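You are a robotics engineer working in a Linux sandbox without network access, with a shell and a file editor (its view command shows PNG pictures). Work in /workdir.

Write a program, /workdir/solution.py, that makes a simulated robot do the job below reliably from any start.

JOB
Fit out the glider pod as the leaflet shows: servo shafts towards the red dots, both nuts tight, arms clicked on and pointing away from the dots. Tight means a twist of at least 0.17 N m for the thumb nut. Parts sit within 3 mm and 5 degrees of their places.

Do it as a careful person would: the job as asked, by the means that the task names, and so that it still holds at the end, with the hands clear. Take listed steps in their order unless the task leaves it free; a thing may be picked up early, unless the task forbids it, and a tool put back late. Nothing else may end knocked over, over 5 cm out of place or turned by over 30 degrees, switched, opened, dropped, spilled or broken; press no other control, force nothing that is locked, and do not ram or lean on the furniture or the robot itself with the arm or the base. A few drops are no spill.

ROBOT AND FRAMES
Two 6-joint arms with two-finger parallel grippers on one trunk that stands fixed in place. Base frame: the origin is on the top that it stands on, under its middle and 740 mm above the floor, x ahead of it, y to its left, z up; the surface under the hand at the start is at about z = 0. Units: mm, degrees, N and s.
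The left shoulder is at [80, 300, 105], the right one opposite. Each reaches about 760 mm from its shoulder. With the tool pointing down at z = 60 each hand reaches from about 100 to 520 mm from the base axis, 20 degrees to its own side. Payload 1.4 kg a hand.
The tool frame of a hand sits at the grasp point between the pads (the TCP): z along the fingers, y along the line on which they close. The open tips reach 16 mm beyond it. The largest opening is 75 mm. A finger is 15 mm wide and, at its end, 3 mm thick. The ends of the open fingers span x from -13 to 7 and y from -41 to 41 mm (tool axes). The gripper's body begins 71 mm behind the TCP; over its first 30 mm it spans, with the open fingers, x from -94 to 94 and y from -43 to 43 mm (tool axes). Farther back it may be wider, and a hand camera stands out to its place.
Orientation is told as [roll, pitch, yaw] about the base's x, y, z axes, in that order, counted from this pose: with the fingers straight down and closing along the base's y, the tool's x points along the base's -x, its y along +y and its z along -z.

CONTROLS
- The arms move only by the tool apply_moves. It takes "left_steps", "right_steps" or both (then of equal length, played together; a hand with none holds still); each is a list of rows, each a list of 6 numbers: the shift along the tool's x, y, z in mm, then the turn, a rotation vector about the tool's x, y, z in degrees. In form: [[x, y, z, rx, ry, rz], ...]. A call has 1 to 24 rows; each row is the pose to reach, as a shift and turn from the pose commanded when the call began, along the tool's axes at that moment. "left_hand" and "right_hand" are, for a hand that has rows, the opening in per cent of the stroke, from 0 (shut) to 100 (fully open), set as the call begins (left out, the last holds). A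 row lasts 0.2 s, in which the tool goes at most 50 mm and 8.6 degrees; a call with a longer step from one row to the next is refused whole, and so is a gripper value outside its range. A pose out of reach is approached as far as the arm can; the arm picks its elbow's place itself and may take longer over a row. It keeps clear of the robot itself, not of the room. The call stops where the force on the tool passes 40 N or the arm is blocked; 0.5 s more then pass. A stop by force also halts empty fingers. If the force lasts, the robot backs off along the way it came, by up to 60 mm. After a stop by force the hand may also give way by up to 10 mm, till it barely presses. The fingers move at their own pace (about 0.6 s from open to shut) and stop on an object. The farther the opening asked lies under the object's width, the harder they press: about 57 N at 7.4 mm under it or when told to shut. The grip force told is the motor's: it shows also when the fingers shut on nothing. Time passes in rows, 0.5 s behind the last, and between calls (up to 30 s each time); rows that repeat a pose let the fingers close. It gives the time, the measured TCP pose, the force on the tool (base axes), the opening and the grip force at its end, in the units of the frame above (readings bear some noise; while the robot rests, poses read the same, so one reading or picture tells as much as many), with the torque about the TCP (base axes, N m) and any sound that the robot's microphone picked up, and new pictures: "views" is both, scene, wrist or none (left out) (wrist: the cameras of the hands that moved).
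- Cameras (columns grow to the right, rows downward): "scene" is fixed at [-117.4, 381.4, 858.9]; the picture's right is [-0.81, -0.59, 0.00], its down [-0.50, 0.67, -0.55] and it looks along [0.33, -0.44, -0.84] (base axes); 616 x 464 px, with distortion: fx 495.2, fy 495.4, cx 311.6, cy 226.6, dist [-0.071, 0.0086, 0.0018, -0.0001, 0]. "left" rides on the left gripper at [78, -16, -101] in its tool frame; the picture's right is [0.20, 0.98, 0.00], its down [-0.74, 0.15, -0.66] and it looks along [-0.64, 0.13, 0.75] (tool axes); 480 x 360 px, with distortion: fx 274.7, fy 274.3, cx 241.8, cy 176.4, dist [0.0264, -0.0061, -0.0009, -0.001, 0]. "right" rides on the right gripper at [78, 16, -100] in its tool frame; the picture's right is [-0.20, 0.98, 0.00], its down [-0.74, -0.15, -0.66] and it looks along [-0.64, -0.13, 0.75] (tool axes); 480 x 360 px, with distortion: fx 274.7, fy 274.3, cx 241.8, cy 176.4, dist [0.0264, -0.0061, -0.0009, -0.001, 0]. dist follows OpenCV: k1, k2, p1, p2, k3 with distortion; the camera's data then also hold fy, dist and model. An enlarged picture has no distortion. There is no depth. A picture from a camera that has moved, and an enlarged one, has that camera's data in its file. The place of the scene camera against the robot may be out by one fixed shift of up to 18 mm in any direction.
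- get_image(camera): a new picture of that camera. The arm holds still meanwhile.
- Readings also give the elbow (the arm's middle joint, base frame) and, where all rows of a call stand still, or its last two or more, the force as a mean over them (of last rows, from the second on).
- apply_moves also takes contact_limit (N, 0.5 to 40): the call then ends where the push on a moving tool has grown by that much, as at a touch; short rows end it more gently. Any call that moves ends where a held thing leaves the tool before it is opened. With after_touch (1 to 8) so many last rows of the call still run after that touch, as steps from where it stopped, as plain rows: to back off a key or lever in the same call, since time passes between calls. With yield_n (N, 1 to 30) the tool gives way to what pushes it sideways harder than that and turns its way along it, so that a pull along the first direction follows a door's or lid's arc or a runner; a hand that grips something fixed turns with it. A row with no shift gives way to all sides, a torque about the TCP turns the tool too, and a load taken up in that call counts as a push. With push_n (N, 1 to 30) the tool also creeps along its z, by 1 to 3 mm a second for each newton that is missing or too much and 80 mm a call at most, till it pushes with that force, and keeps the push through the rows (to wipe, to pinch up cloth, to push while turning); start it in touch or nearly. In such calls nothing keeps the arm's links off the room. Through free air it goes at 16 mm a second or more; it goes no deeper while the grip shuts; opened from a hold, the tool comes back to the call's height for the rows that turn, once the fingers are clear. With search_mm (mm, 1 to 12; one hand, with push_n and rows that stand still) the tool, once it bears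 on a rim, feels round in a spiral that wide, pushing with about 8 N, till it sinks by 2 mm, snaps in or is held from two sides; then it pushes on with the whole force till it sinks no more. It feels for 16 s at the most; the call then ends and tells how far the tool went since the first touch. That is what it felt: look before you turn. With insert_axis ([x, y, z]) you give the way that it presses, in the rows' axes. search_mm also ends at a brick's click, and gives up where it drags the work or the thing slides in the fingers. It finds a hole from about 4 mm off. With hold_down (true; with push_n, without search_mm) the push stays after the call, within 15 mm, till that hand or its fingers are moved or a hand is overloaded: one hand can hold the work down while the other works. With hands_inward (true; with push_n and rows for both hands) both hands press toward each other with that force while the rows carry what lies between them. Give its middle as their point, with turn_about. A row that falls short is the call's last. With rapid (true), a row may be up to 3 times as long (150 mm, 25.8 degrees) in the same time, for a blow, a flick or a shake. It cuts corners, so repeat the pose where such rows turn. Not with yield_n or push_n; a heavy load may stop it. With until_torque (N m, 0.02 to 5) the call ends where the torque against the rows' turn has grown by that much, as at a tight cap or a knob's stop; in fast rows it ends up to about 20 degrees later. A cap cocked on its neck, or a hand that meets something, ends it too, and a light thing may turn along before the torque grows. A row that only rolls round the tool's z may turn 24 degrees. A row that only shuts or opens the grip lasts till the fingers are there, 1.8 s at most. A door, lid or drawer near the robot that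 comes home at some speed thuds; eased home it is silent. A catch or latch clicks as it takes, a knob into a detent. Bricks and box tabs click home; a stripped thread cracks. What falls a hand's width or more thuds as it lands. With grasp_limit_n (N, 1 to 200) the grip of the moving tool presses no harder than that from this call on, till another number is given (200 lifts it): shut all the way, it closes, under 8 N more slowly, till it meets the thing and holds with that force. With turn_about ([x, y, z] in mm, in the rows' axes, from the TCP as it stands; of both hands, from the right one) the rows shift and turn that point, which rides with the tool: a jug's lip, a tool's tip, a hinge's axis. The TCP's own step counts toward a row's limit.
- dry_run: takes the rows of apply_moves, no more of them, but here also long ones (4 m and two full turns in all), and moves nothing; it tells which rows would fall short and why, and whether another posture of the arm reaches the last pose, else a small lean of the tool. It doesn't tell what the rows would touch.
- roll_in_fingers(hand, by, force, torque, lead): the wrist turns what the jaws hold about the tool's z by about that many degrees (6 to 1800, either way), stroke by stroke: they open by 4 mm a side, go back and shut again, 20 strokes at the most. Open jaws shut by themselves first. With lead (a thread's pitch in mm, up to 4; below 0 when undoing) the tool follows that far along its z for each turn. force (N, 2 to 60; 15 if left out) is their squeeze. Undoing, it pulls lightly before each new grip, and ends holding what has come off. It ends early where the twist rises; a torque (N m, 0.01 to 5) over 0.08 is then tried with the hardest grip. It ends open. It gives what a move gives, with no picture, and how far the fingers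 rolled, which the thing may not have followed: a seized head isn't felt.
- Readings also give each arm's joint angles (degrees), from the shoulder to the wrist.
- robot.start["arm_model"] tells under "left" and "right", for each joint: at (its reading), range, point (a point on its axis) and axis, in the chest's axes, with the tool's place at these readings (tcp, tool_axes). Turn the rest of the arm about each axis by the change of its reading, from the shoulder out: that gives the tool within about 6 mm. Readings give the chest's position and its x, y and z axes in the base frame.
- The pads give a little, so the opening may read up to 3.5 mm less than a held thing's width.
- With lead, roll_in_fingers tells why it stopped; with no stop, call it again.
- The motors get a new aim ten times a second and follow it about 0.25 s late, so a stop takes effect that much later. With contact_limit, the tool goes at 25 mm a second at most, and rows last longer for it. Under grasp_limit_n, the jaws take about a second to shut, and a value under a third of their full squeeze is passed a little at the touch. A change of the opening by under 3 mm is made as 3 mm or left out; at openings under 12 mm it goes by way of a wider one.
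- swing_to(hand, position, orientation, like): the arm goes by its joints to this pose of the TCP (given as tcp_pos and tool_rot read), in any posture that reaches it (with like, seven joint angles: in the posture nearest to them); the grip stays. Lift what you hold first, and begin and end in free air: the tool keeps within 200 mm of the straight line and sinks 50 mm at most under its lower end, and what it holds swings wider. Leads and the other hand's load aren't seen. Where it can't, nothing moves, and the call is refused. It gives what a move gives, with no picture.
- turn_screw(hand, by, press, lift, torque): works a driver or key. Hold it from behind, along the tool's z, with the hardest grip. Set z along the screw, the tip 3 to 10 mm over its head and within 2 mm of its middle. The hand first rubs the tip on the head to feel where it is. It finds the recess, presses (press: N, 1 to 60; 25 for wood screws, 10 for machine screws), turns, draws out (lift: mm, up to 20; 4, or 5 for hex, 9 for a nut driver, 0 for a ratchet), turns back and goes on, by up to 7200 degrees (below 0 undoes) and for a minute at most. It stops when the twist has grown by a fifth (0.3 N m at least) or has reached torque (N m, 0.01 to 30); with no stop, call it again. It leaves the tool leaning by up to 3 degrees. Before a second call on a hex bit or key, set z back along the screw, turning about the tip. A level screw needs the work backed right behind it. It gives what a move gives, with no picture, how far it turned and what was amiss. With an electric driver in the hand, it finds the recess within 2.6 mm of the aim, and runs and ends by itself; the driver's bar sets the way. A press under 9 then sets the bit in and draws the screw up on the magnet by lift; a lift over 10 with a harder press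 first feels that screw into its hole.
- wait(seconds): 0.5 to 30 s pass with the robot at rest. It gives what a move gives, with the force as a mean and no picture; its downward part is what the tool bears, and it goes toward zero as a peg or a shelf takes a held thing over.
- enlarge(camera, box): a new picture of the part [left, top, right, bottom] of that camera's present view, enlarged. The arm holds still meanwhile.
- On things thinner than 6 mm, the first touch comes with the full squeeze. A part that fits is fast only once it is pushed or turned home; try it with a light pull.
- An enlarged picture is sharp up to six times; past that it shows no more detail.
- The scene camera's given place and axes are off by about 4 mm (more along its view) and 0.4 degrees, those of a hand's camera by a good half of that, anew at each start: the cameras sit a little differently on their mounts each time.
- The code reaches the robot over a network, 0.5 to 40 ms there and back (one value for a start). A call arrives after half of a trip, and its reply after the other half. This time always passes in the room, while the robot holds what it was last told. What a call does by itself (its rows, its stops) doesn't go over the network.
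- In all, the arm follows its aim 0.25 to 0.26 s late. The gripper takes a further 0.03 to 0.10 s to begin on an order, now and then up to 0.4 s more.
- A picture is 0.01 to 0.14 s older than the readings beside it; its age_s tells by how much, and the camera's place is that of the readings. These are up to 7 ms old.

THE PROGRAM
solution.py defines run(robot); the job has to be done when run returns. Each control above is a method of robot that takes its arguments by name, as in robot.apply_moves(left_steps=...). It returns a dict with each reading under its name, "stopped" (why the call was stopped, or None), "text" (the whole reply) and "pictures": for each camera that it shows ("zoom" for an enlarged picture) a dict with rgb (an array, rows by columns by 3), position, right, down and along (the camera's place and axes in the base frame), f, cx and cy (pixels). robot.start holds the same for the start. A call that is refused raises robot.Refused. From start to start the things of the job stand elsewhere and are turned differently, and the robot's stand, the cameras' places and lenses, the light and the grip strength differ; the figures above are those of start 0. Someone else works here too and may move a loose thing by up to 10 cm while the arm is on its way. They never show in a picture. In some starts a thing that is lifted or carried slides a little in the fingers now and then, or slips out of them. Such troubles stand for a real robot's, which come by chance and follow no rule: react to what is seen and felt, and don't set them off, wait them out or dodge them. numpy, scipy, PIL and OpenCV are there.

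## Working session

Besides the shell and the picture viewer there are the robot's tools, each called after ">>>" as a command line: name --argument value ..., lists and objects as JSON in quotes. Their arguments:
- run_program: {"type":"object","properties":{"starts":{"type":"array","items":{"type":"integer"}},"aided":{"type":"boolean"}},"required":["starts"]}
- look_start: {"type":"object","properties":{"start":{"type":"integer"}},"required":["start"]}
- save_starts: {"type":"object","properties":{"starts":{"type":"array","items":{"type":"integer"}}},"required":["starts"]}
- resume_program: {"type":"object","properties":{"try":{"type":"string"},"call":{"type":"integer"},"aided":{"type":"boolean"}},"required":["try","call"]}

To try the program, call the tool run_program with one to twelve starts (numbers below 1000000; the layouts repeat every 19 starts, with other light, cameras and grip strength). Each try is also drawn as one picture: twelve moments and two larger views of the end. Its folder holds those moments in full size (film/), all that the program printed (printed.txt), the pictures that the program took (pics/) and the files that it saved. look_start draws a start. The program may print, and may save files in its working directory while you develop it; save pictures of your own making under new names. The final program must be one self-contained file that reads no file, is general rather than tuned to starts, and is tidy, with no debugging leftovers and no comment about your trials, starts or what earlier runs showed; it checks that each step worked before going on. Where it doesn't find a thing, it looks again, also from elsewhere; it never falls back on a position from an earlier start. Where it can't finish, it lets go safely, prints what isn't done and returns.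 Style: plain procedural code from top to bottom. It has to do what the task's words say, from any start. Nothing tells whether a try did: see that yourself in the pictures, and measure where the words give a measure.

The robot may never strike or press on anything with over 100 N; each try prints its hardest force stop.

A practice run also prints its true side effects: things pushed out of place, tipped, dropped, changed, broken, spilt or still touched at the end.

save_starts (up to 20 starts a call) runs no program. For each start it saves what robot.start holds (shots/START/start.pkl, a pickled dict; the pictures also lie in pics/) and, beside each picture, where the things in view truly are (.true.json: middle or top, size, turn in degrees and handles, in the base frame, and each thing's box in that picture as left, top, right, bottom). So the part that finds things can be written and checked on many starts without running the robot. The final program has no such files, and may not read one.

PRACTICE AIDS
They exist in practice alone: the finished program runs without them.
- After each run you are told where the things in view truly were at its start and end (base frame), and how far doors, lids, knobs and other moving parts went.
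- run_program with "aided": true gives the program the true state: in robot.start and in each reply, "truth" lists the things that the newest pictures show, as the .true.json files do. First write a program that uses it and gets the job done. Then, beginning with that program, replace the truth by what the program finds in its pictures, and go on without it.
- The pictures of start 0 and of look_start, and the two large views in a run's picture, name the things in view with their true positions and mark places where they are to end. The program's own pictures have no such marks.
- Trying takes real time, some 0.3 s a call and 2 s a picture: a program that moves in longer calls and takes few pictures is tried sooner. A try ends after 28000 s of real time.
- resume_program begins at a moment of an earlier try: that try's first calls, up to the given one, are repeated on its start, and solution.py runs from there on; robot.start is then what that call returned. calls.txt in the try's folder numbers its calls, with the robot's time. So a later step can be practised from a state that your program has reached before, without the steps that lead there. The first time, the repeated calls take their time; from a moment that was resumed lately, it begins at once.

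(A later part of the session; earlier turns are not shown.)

View /workdir/tmp/m0.png

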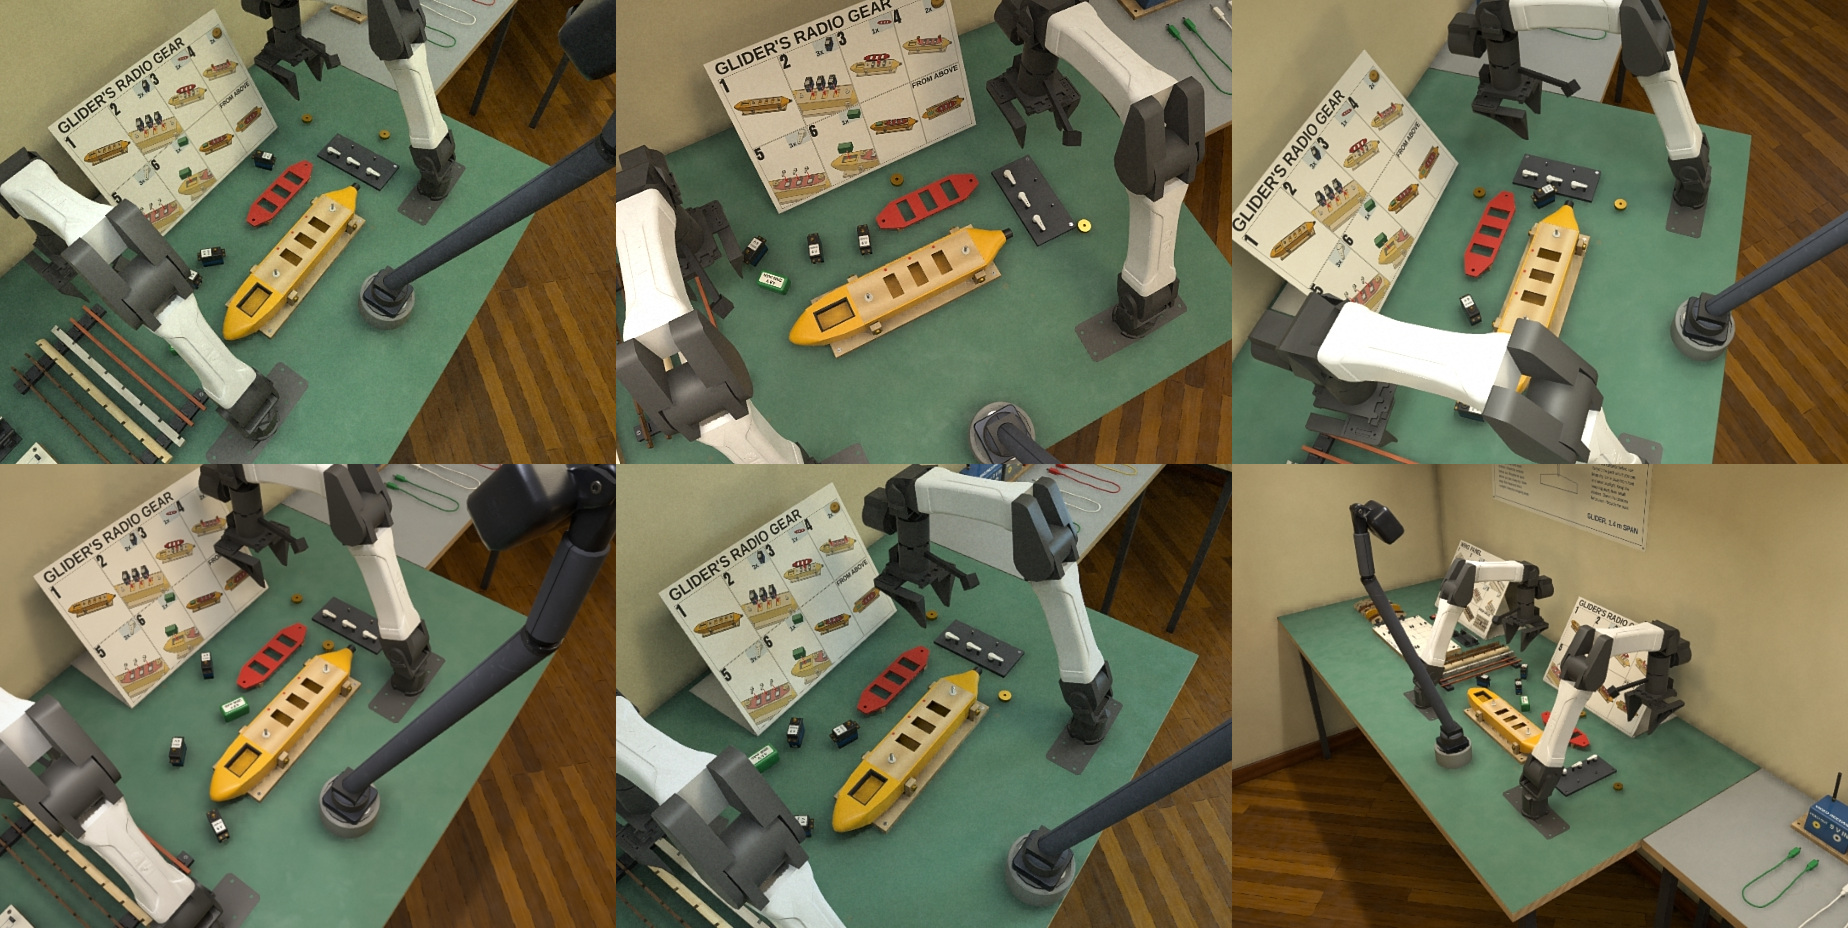

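View /workdir/tmp/m6.png

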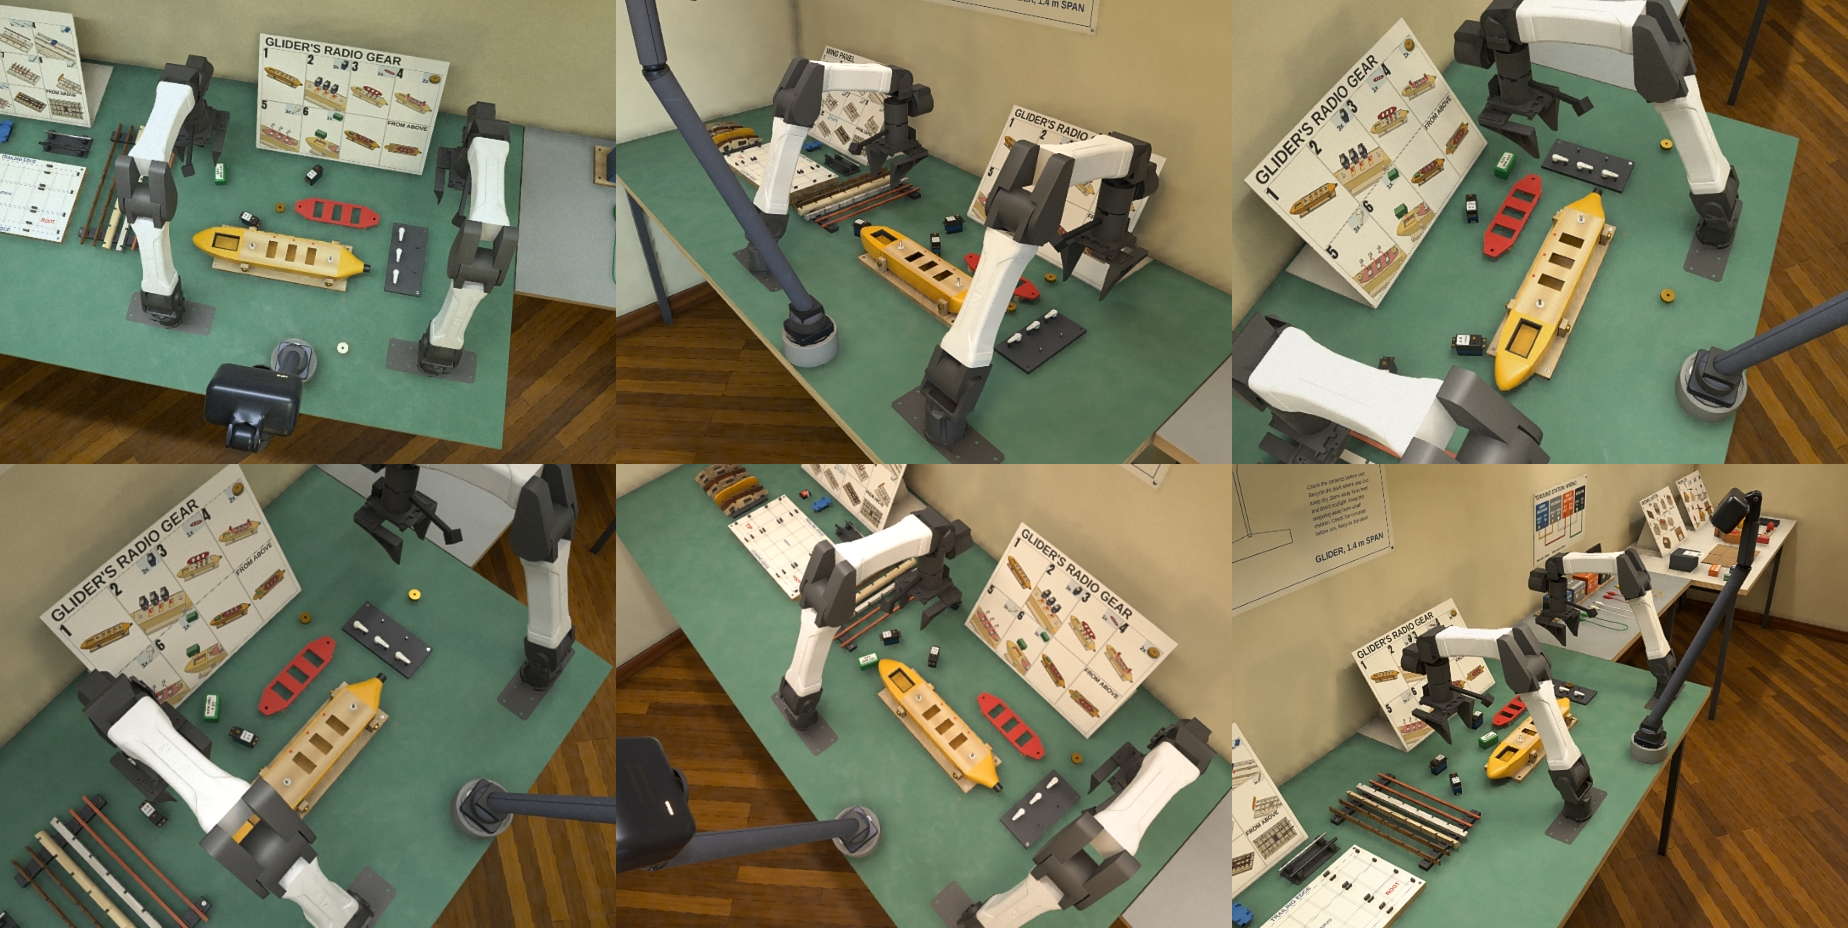

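View /workdir/tmp/m12.png

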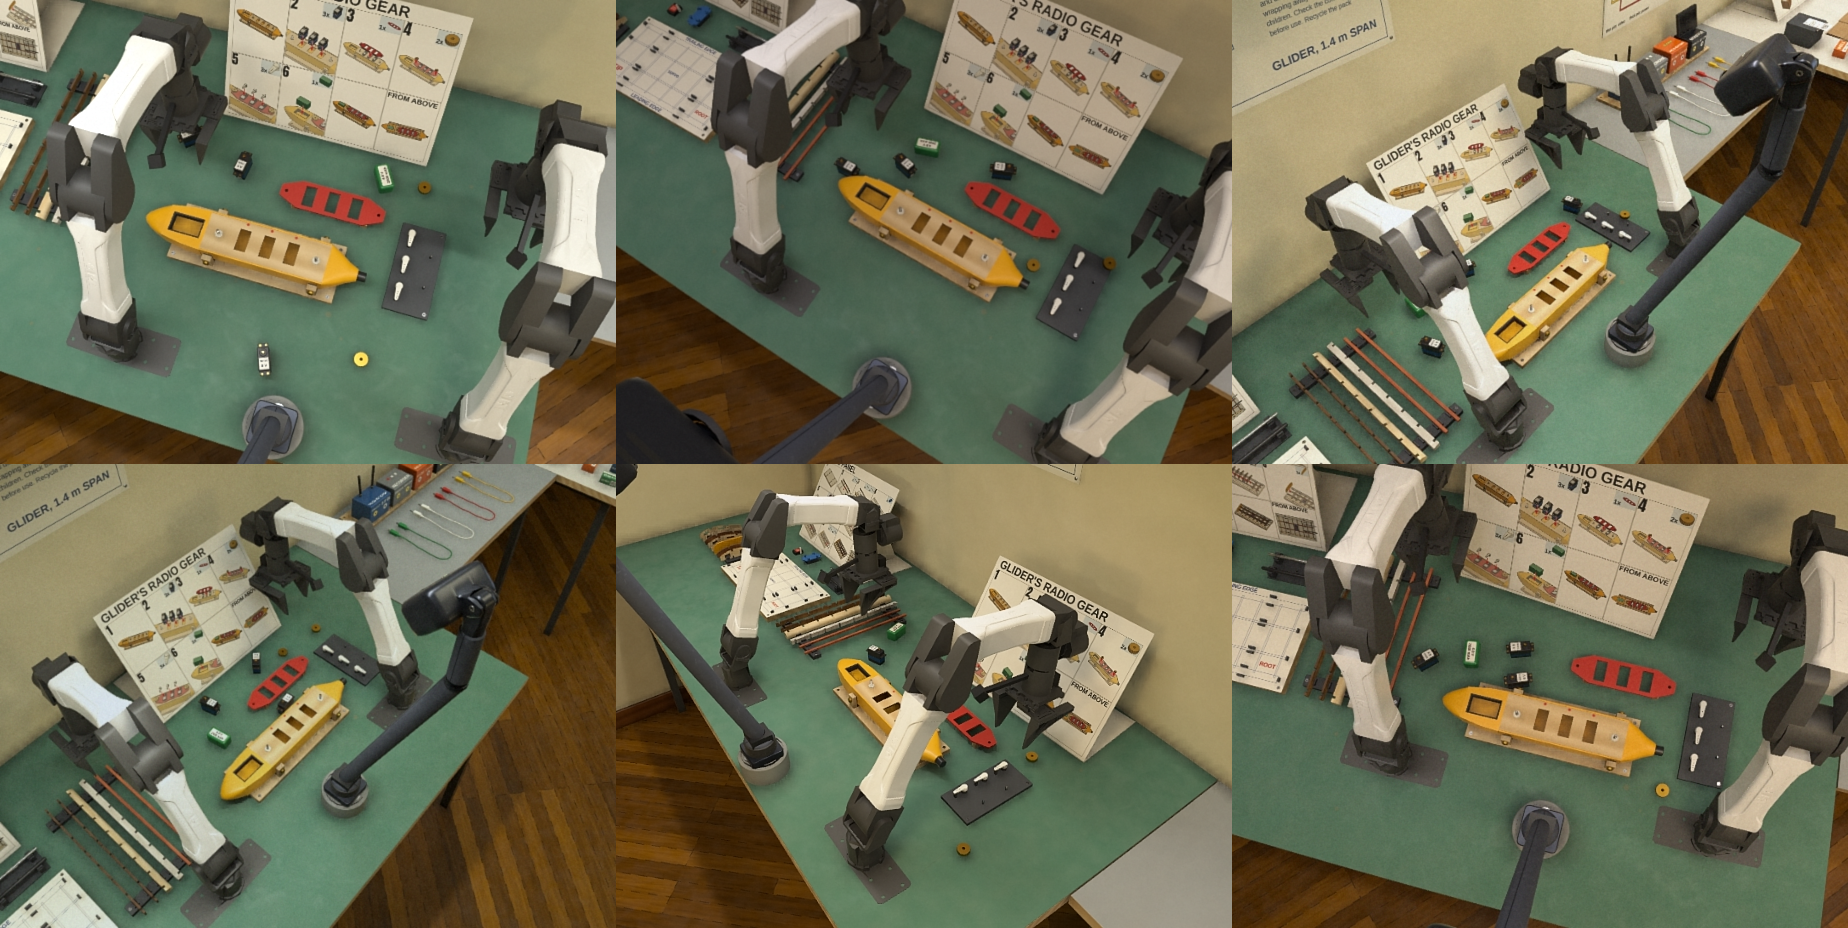

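```bash
cd /workdir && cat > solution.py <<'E'
import numpy as np, pickle
from PIL import Image
def run(robot):
    boxes={'l1':[90,40,230,145],'l2':[200,0,360,120],'l3':[120,115,260,220],'l4':[230,75,370,180],
           'pod1':[165,265,295,362],'pod2':[240,225,345,304],'pod3':[310,205,410,280],'frame':[255,160,370,246],'arms':[370,150,490,250],
           'servos':[120,215,270,300],'s1':[180,220,260,280]}
    for k,b in boxes.items():
        r=robot.enlarge(camera='scene',box=b)
        p=r['pictures']['zoom']
        print(k,p['rgb'].shape,{a:v for a,v in p.items() if a!='rgb'})
        Image.fromarray(p['rgb']).save(f'z_{k}.png')
    print(r['text']); print(r.keys())
E
```

```text
(no output)
```

>>> run_program --starts '[1]' --aided true

```text
start 1: the program ran to its end; ended at 2 s after 11 calls; force stops 0; side effects: none; picture: runs/003_start1/film.png
truly, at the start (base frame, mm): standard servo middle [464.0, 234.0, 23.0], turned 32.0 degrees; standard servo middle [395.0, 51.0, 23.0], turned -107.0 degrees; standard servo middle [419.0, 136.0, 23.0], turned -106.0 degrees; clamp frame middle [414.0, -85.0, 18.0], turned -90.0 degrees; receiver battery middle [397.0, 225.0, 15.0], turned 45.0 degrees; servo arm middle [282.0, -243.0, 21.0], turned -90.0 degrees; servo arm middle [334.0, -243.0, 21.0], turned -90.0 degrees; servo arm middle [386.0, -243.0, 21.0], turned -90.0 degrees; thumb nut middle [483.0, -55.0, 7.0], turned 13.0 degrees; thumb nut middle [243.0, -318.0, 7.0], turned -38.0 degrees; top spar middle [394.0, 343.0, 15.0], turned 0.0 degrees; top spar middle [394.0, 374.0, 15.0], turned 0.0 degrees; trailing edge strip middle [394.0, 405.0, 18.0], turned 0.0 degrees; leading edge strip middle [394.0, 436.0, 20.0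], turned 0.0 degrees; slotted spar middle [394.0, 467.0, 19.0], turned 0.0 degrees; slotted spar middle [394.0, 498.0, 19.0], turned 0.0 degrees
truly, at the end (base frame, mm): standard servo middle [464.0, 234.0, 23.0], turned 32.0 degrees; standard servo middle [395.0, 51.0, 23.0], turned -107.0 degrees; standard servo middle [419.0, 136.0, 23.0], turned -106.0 degrees; clamp frame middle [414.0, -85.0, 18.0], turned -90.0 degrees; receiver battery middle [397.0, 225.0, 15.0], turned 45.0 degrees; servo arm middle [282.0, -243.0, 21.0], turned -90.0 degrees; servo arm middle [334.0, -243.0, 21.0], turned -90.0 degrees; servo arm middle [386.0, -243.0, 21.0], turned -90.0 degrees; thumb nut middle [483.0, -55.0, 7.0], turned 13.0 degrees; thumb nut middle [243.0, -318.0, 7.0], turned -38.0 degrees; top spar middle [394.0, 343.0, 15.0], turned 0.0 degrees; top spar middle [394.0, 374.0, 15.0], turned 0.0 degrees; trailing edge strip middle [394.0, 405.0, 18.0], turned 0.0 degrees; leading edge strip middle [394.0, 436.0, 20.0], turned 0.0 degrees; slotted spar middle [394.0, 467.0, 19.0], turned 0.0 degrees; slotted spar middle [394.0, 498.0, 19.0], turned 0.0 degrees
, 'along': array([ 0.3554, -0.1813, -0.917 ]), 'f': 2083.3, 'cx': 428.2, 'cy': 862.3, 'age_s': 0.039}
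l3 (462, 616, 3) {'position': array([  9.2, 126.2, 932.3]), 'right': array([-0.4544, -0.8908,  0.    ]), 'down': array([-0.8168,  0.4167, -0.399 ]), 'along': array([ 0.3554, -0.1813, -0.917 ]), 'f': 2411.5, 'cx': 839.7, 'cy': 490.1, 'age_s': 0.032}
l4 (462, 616, 3) {'position': array([  9.2, 126.2, 932.3]), 'right': array([-0.4544, -0.8908,  0.    ]), 'down': array([-0.8168,  0.4167, -0.399 ]), 'along': array([ 0.3554, -0.1813, -0.917 ]), 'f': 2423.1, 'cx': 358.8, 'cy': 664.9, 'age_s': 0.024}
pod1 (462, 616, 3) {'position': array([  9.2, 126.2, 932.3]), 'right': array([-0.4544, -0.8908,  0.    ]), 'down': array([-0.8168,  0.4167, -0.399 ]), 'along': array([ 0.3554, -0.1813, -0.917 ]), 'f': 2615.3, 'cx': 694.0, 'cy': -179.4, 'age_s': 0.05}
pod2 (462, 616, 3) {'position': array([  9.2, 126.2, 932.3]), 'right': array([-0.4544, -0.8908,  0.    ]), 'down': array([-0.8168,  0.4167, -0.399 ]), 'along': array([ 0.3554, -0.1813, -0.917 ]), 'f': 3250.8, 'cx': 419.6, 'cy': 9.4, 'age_s': 0.03}
pod3 (462, 616, 3) {'position': array([  9.2, 126.2, 932.3]), 'right': array([-0.4544, -0.8908,  0.    ]), 'down': array([-0.8168,  0.4167, -0.399 ]), 'along': array([ 0.3554, -0.1813, -0.917 ]), 'f': 3420.3, 'cx': 9.8, 'cy': 133.2, 'age_s': 0.032}
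frame (462, 616, 3) {'position': array([  9.2, 126.2, 932.3]), 'right': array([-0.4544, -0.8908,  0.    ]), 'down': array([-0.8168,  0.4167, -0.399 ]), 'along': array([ 0.3554, -0.1813, -0.917 ]), 'f': 2977.3, 'cx': 303.1, 'cy': 357.6, 'age_s': 0.045}
arms (462, 616, 3) {'position': array([  9.2, 126.2, 932.3]), 'right': array([-0.4544, -0.8908,  0.    ]), 'down': array([-0.8168,  0.4167, -0.399 ]), 'along': array([ 0.3554, -0.1813, -0.917 ]), 'f': 2550.1, 'cx': -238.2, 'cy': 354.5, 'age_s': 0.047}
servos (462, 616, 3) {'position': array([  9.2, 126.2, 932.3]), 'right': array([-0.4544, -0.8908,  0.    ]), 'down': array([-0.8168,  0.4167, -0.399 ]), 'along': array([ 0.3554, -0.1813, -0.917 ]), 'f': 2259.7, 'cx': 784.8, 'cy': 104.9, 'age_s': 0.05}
s1 (462, 616, 3) {'position': array([  9.2, 126.2, 932.3]), 'right': array([-0.4544, -0.8908,  0.    ]), 'down': array([-0.8168,  0.4167, -0.399 ]), 'along': array([ 0.3554, -0.1813, -0.917 ]), 'f': 4256.4, 'cx': 1010.3, 'cy': 51.6, 'age_s': 0.029}
7.64 times; it has an f, cx and cy of its own
dict_keys(['stopped', 'text', '7.64 times; it has an f, cx and cy of its own', 'truth', 'pictures'])
```

```bash
cd /workdir && ls -R runs/003_start1 | head -70; cat > tmp/mg.py <<'E'
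import sys,numpy as np
from PIL import Image
out=sys.argv[1]; n=int(sys.argv[2]); fs=sys.argv[3:]
ims=[Image.open(f).convert('RGB') for f in fs]
w=max(i.width for i in ims);h=max(i.height for i in ims)
r=(len(ims)+n-1)//n
M=Image.new('RGB',(w*n,h*r))
for k,i in enumerate(ims): M.paste(i,((k%n)*w,(k//n)*h))
M.save(out)
E
cd runs/003_start1; python3 ../../tmp/mg.py ../../tmp/a.png 2 z_l1.png z_l2.png z_l3.png z_l4.png;  python3 ../../tmp/mg.py ../../tmp/b.png 3 z_pod1.png z_pod2.png z_pod3.png z_frame.png z_arms.png z_servos.png
```

```text
runs/003_start1:
calls.txt
film
film.png
pics
printed.txt
solution.py
z_arms.png
z_frame.png
z_l1.png
z_l2.png
z_l3.png
z_l4.png
z_pod1.png
z_pod2.png
z_pod3.png
z_s1.png
z_servos.png

runs/003_start1/film:
00_0s.png
01_0s.png
02_0s.png
03_0s.png
04_0s.png
05_0s.png
06_2s.png
07_2s.png
08_2s.png
09_2s.png
10_2s.png
11_2s.png

runs/003_start1/pics:
000_left.json
000_left.png
000_right.json
000_right.png
000_scene.json
000_scene.png
001_zoom.json
001_zoom.png
002_zoom.json
002_zoom.png
003_zoom.json
003_zoom.png
004_zoom.json
004_zoom.png
005_zoom.json
005_zoom.png
006_zoom.json
006_zoom.png
007_zoom.json
007_zoom.png
008_zoom.json
008_zoom.png
009_zoom.json
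009_zoom.png
010_zoom.json
010_zoom.png
011_zoom.json
011_zoom.png
```

View /workdir/tmp/a.png

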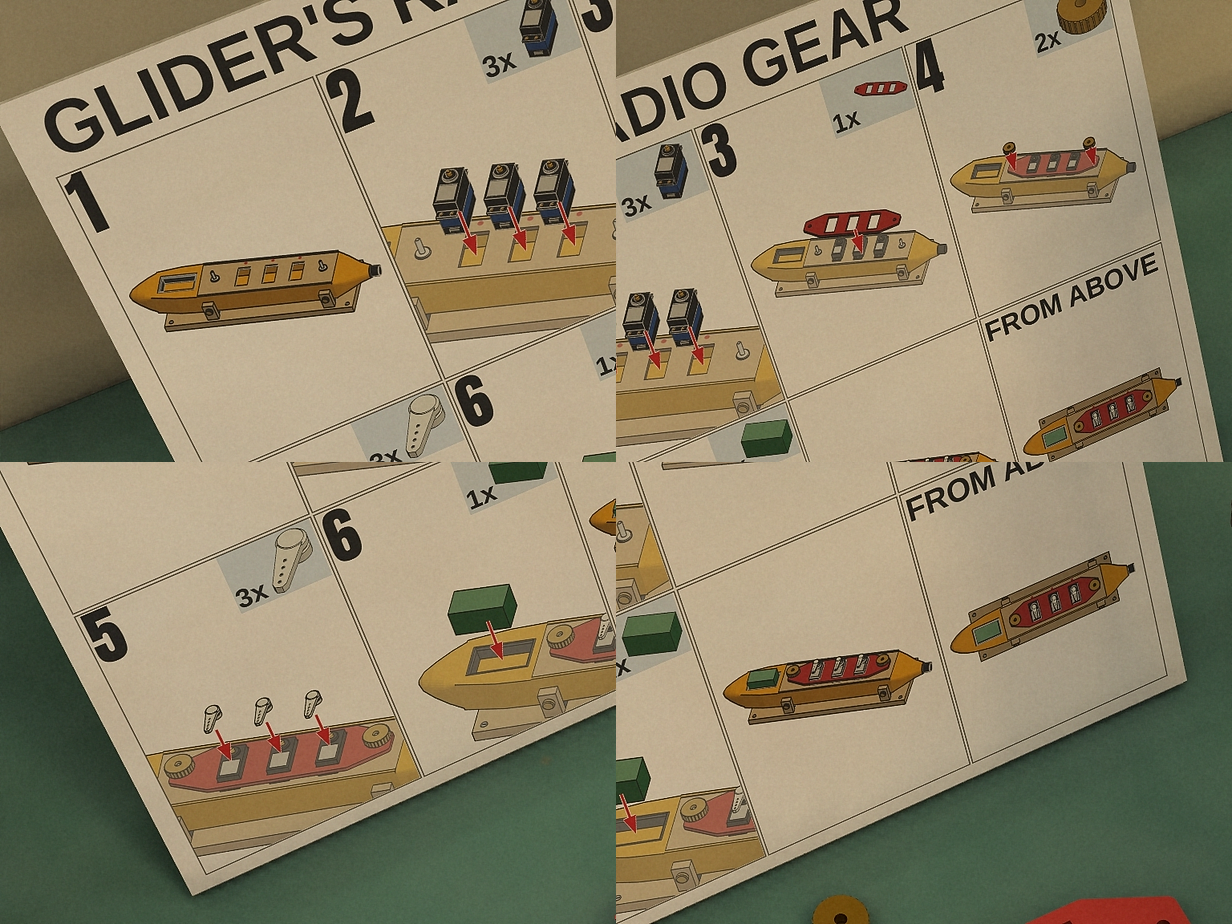

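View /workdir/tmp/b.png

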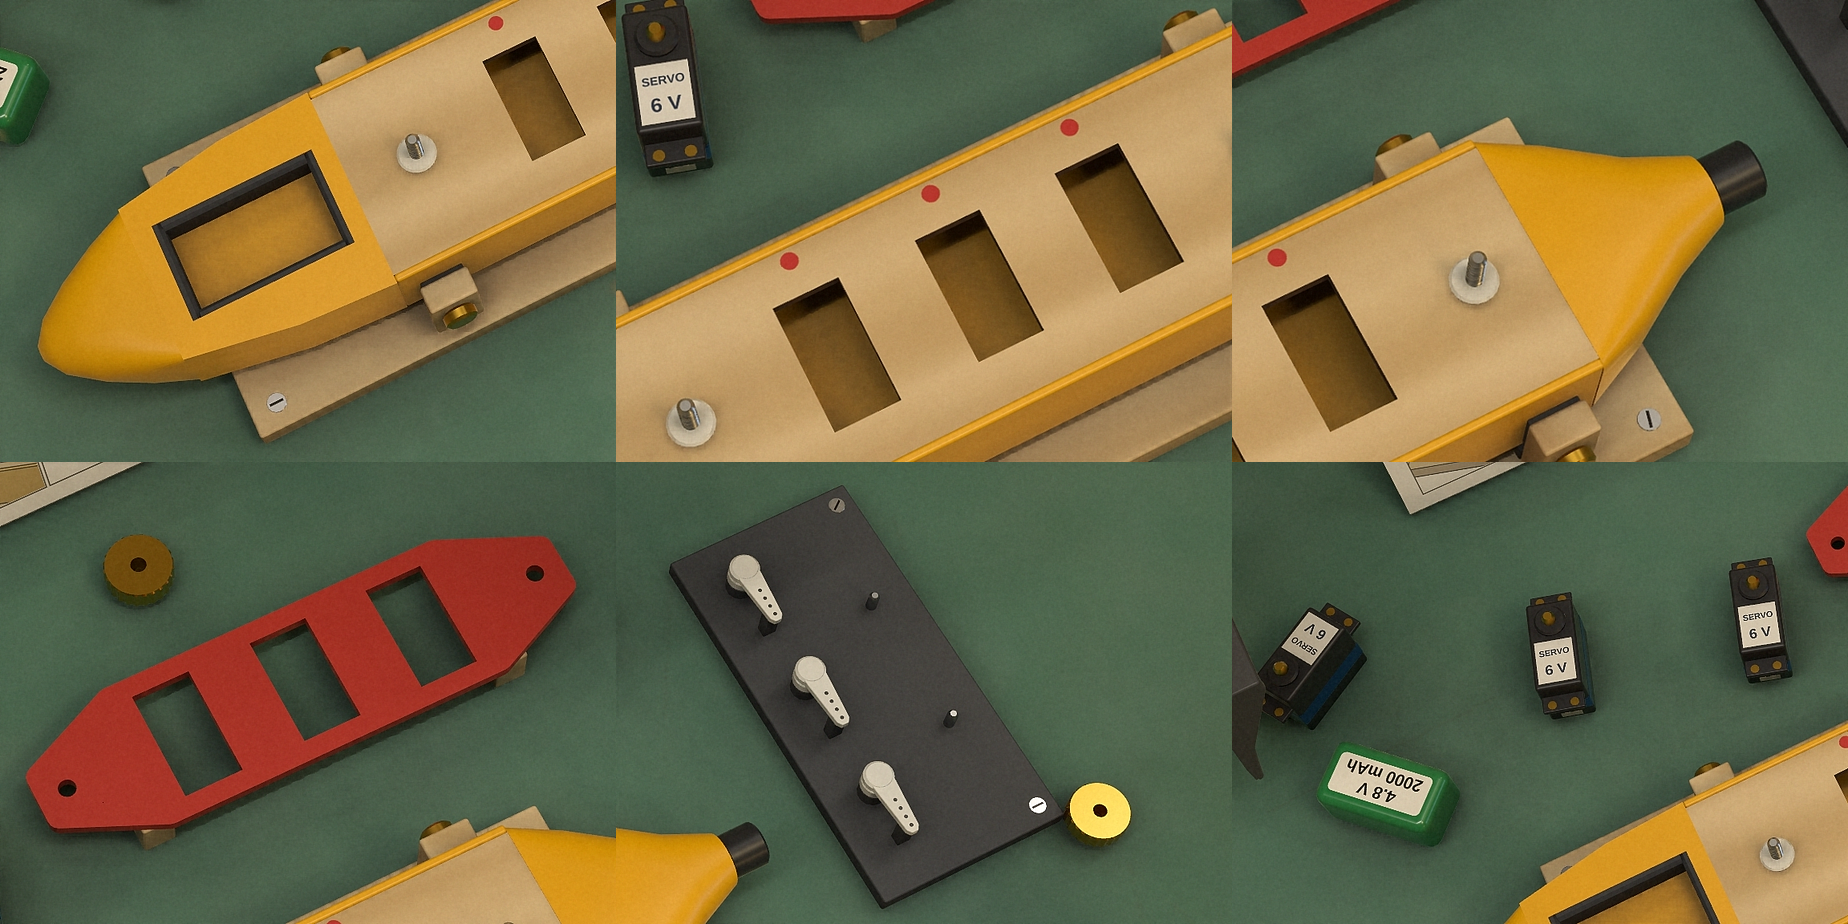

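View /workdir/runs/003_start1/film.png

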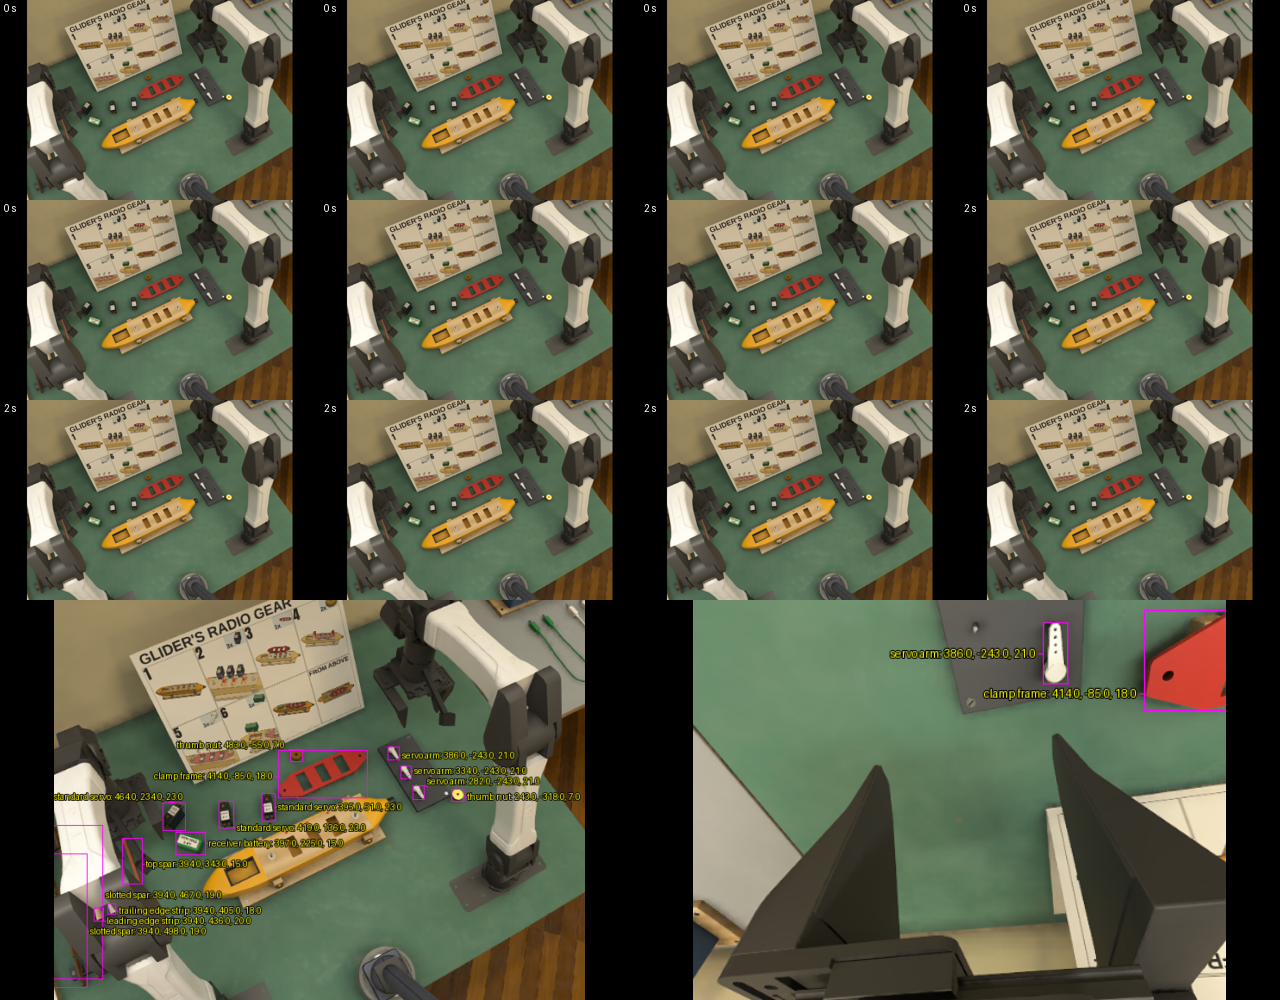

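```bash
cd /workdir && cat runs/003_start1/calls.txt | head -5; for s in 0 1 2 3 5; do cat shots/$s/pics/000_left.json; echo; done; cat shots/3/pics/000_right.true.json; python3 -c "
import cv2,scipy,numpy,PIL;print(cv2.__version__,scipy.__version__,numpy.__version__,PIL.__version__)
import importlib
for m in ['mujoco','numba','matplotlib','sklearn','skimage','torch']:
    try: importlib.import_module(m);print(m,'ok')
    except Exception as e: print(m,'no')
"
```

```text
1 0.0 s enlarge
2 0.2 s enlarge
3 0.3 s enlarge
4 0.5 s enlarge
5 0.7 s enlarge
{"position": [322.5, 280.8, 215.7], "right": [-0.2027, 0.9793, 0.0012], "down": [0.7538, 0.1553, 0.6385], "along": [0.625, 0.1304, -0.7696], "f": 274.7, "cx": 241.8, "cy": 176.4, "fy": 274.3, "dist": [0.0264, -0.0061, -0.0009, -0.001, 0], "model": "radial", "age_s": 0.023}
{"position": [319.6, 281.5, 216.4], "right": [-0.2047, 0.9788, 0.0016], "down": [0.7552, 0.1569, 0.6365], "along": [0.6227, 0.1315, -0.7713], "f": 274.7, "cx": 241.8, "cy": 176.4, "fy": 274.3, "dist": [0.0264, -0.0061, -0.0009, -0.001, 0], "model": "radial", "age_s": 0.043}
{"position": [321.8, 282.9, 218.4], "right": [-0.2027, 0.9792, 0.0006], "down": [0.7511, 0.1551, 0.6417], "along": [0.6283, 0.1305, -0.767], "f": 274.7, "cx": 241.8, "cy": 176.4, "fy": 274.3, "dist": [0.0264, -0.0061, -0.0009, -0.001, 0], "model": "radial", "age_s": 0.048}
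{"position": [320.1, 282.6, 217.2], "right": [-0.2036, 0.979, 0.005], "down": [0.7606, 0.1549, 0.6305], "along": [0.6165, 0.1321, -0.7762], "f": 274.7, "cx": 241.8, "cy": 176.4, "fy": 274.3, "dist": [0.0264, -0.0061, -0.0009, -0.001, 0], "model": "radial", "age_s": 0.096}
{"position": [321.7, 279.9, 215.7], "right": [-0.2024, 0.9793, -0.001], "down": [0.7529, 0.1562, 0.6392], "along": [0.6262, 0.1286, -0.7689], "f": 274.7, "cx": 241.8, "cy": 176.4, "fy": 274.3, "dist": [0.0264, -0.0061, -0.0009, -0.001, 0], "model": "radial", "age_s": 0.041}
{"time_s": 0.0, "things": [{"name": "standard servo", "centre": [152.0, 159.0, 23.0], "size": [20.0, 54.0, 46.0], "yaw": -113.0, "tilt": 0, "foot_top_z": [0.0, 46.0]}, {"name": "standard servo", "centre": [307.0, 97.0, 23.0], "size": [20.0, 54.0, 46.0], "yaw": 35.0, "tilt": 0, "foot_top_z": [0.0, 46.0]}, {"name": "standard servo", "centre": [401.0, -82.0, 23.0], "size": [20.0, 54.0, 46.0], "yaw": 45.0, "tilt": 0, "foot_top_z": [0.0, 46.0]}, {"name": "clamp frame", "centre": [314.0, -185.0, 18.0], "size": [202.0, 56.0, 4.0], "yaw": -90.0, "tilt": 0, "foot_top_z": [16.0, 20.0]}, {"name": "receiver battery", "centre": [289.0, -37.0, 15.0], "size": [52.0, 29.0, 29.0], "yaw": 66.0, "tilt": 0, "foot_top_z": [0.0, 29.0]}, {"name": "servo arm", "centre": [182.0, -343.0, 21.0], "size": [12.0, 33.0, 10.0], "yaw": -90.0, "tilt": 0, "foot_top_z": [16.0, 26.0]}, {"name": "servo arm", "centre": [234.0, -343.0, 21.0], "size": [12.0, 33.0, 10.0], "yaw": -90.0, "tilt": 0, "foot_top_z": [16.0, 26.0]}, {"name": "servo arm", "centre": [286.0, -343.0, 21.0], "size": [12.0, 33.0, 10.0], "yaw": -90.0, "tilt": 0, "foot_top_z": [16.0, 26.0]}, {"name": "thumb nut", "centre": [241.0, -278.0, 7.0], "size": [25.0, 24.0, 13.0], "yaw": -135.0, "tilt": 0, "foot_top_z":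 [0.0, 13.0]}, {"name": "thumb nut", "centre": [380.0, -350.0, 7.0], "size": [25.0, 24.0, 13.0], "yaw": -139.0, "tilt": 0, "foot_top_z": [0.0, 13.0], "box": [155, 46, 191, 84]}, {"name": "trailing edge strip", "centre": [294.0, 305.0, 18.0], "size": [328.0, 13.0, 12.0], "yaw": 0.0, "tilt": 0, "foot_top_z": [12.0, 24.0]}, {"name": "top spar", "centre": [294.0, 274.0, 15.0], "size": [312.0, 6.0, 6.0], "yaw": 0.0, "tilt": 0, "foot_top_z": [12.0, 18.0]}, {"name": "leading edge strip", "centre": [294.0, 336.0, 20.0], "size": [328.0, 14.0, 16.0], "yaw": 0.0, "tilt": 0, "foot_top_z": [12.0, 28.0]}, {"name": "top spar", "centre": [294.0, 243.0, 15.0], "size": [312.0, 6.0, 6.0], "yaw": 0.0, "tilt": 0, "foot_top_z": [12.0, 18.0]}, {"name": "slotted spar", "centre": [294.0, 367.0, 19.0], "size": [328.0, 4.0, 14.0], "yaw": 0.0, "tilt": 0, "foot_top_z": [12.0, 26.0]}, {"name": "slotted spar", "centre": [294.0, 398.0, 19.0], "size": [328.0, 4.0, 14.0], "yaw": 0.0, "tilt": 0, "foot_top_z": [12.0, 26.0]}]}4.12.0 1.16.1 2.3.5 12.3.0
mujoco ok
numba no
matplotlib no
sklearn no
skimage no
torch no
```

```bash
cd /workdir && cat > tmp/kin.py <<'E'
import numpy as np, pickle
from scipy.spatial.transform import Rotation as Rot
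D0=np.diag([-1.,1,-1])
def rpy2R(r): return Rot.from_euler('xyz',r,degrees=True).as_matrix()@D0
def R2rpy(R): return Rot.from_matrix(R@D0).as_euler('xyz',degrees=True)
def rv(v): return Rot.from_rotvec(np.radians(v)).as_matrix()
def fk(m,q):
    R=np.eye(3);t=np.zeros(3)
    for i in range(7):
        a=np.array(m['axis'][i]);
        if not a.any(): continue
        a=a/np.linalg.norm(a);p=np.array(m['point'][i])
        Ri=rv(a*(q[i]-m['at'][i]))
        t=t+R@(p-Ri@p);R=R@Ri
    return R@np.array(m['tcp'])+t+[0,0,105],R@np.array(m['tool_axes']).T
if __name__=='__main__':
    np.set_printoptions(precision=2,suppress=True)
    for s in range(4):
      d=pickle.load(open(f'/workdir/shots/{s}/start.pkl','rb'))
      for h in ('left','right'):
        m=d['arm_model'][h]
        q=[0,0,0,90,90,90,0]
        R=np.eye(3);t=np.zeros(3);o=[]
        for i in range(7):
            a=np.array(m['axis'][i])
            if not a.any(): continue
            p=np.array(m['point'][i]);o.append((R@p+t,R@a))
            Ri=rv(a/np.linalg.norm(a)*(q[i]-m['at'][i]));t=t+R@(p-Ri@p);R=R@Ri
        p,Rr=fk(m,q)
        print(s,h,[tuple(x[0].round(1).tolist()) for x in o],p,R2rpy(Rr))
      print([tuple(x[1].round(3).tolist()) for x in o])
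E
python3 tmp/kin.py
cat > solution.py <<'E'
import numpy as np, pickle, time
from scipy.spatial.transform import Rotation as Rot
np.set_printoptions(precision=2,suppress=True,linewidth=200)
def show(tag,r,h='right'):
    print(tag,r['t'],r[h+'_tcp_pos'],r[h+'_tool_rot'],r[h+'_joint angles'],r[h+'_ft_force'],r['stopped'])
def run(robot):
    print([a for a in dir(robot) if not a.startswith('_')])
    r=robot.dry_run(right_steps=[[0,0,-300,0,0,0]]); print(r['text'])
    r=robot.dry_run(right_steps=[[0,0,0,0,0,0]]); print(r['text'])
    r=robot.apply_moves(right_steps=[[0,0,0,0,0,0]]*2); print(r['text']); print(r.keys())
    r=robot.swing_to(hand='right',position=[330,-60,125],orientation=[0,0,0]); print(r['text'])
    r=robot.get_image(camera='right'); print(r['text']); print(r.keys())
    r=robot.wait(seconds=2); show('wait',r)
    for ax in range(3):
        for sg,n in ((1,10),(-1,20),(1,10)):
            for k in range(n):
                row=[0]*6; row[ax]=sg*1.0
                r=robot.apply_moves(right_steps=[row]); show(f'ax{ax} {sg}',r)
E
```

```text
0 left [(60.0, 300.0, -40.9), (80.0, 300.0, 0.0), (80.0, 300.0, 264.1), (325.0, 300.0, 324.1), (364.5, 300.0, 250.0), (325.0, 300.1, 214.7)] [280.92 300.03 188.68] [-0.    0.    0.01]
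0 right [(60.0, -300.0, -40.9), (80.0, -300.0, 0.0), (80.0, -299.9, 264.1), (325.0, -300.0, 324.0), (364.4, -300.0, 250.1), (325.0, -300.0, 214.8)] [ 280.94 -299.97  188.73] [ 0. -0.  0.]
[(0.0, 0.0, 1.0), (-0.0, 1.0, 0.0), (-0.0, 1.0, -0.0), (-0.0, 1.0, 0.0), (-1.0, -0.0, -0.0), (0.0, 0.0, -1.0)]
1 left [(60.0, 300.0, -40.9), (80.0, 299.9, -0.0), (80.0, 299.9, 264.1), (324.9, 299.9, 324.0), (364.4, 300.0, 250.0), (325.0, 300.0, 214.7)] [281.02 300.01 188.76] [0. 0. 0.]
1 right [(60.0, -300.0, -40.9), (80.0, -300.0, 0.0), (80.0, -299.9, 264.0), (325.0, -300.0, 324.0), (364.5, -300.0, 250.0), (325.0, -300.0, 214.7)] [ 281.01 -300.04  188.66] [-0.    0.01 -0.  ]
[(0.0, 0.0, 1.0), (0.0, 1.0, 0.0), (0.0, 1.0, -0.0), (0.0, 1.0, 0.0), (-1.0, 0.0, 0.0), (-0.0, -0.0, -1.0)]
2 left [(60.0, 300.0, -40.9), (80.0, 300.0, -0.0), (80.0, 300.0, 264.0), (325.0, 299.9, 324.0), (364.4, 299.9, 250.1), (325.0, 300.0, 214.8)] [280.93 300.03 188.77] [0. 0. 0.]
2 right [(60.0, -300.0, -40.9), (80.0, -299.9, 0.0), (80.0, -300.0, 264.0), (325.0, -300.0, 324.0), (364.5, -300.0, 250.0), (325.0, -300.0, 214.7)] [ 281.04 -300.04  188.73] [ 0. -0. -0.]
[(0.0, 0.0, 1.0), (-0.0, 1.0, 0.0), (-0.0, 1.0, 0.0), (-0.0, 1.0, -0.0), (-1.0, -0.0, -0.0), (0.0, 0.0, -1.0)]
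3 left [(60.0, 300.0, -40.9), (80.0, 299.9, 0.0), (80.0, 299.9, 264.0), (325.0, 300.0, 324.0), (364.4, 300.1, 250.0), (325.0, 300.0, 214.7)] [280.99 300.05 188.79] [-0.  0. -0.]
3 right [(60.0, -300.0, -40.9), (80.0, -300.0, 0.0), (80.0, -300.0, 264.0), (325.0, -300.0, 324.0), (364.5, -300.0, 250.0), (325.0, -300.0, 214.7)] [ 281.02 -300.02  188.74] [ 0.01  0.01 -0.  ]
[(0.0, 0.0, 1.0), (0.0, 1.0, 0.0), (0.0, 1.0, 0.0), (0.0, 1.0, 0.0), (-1.0, 0.0, 0.0), (-0.0, 0.0, -1.0)]
```

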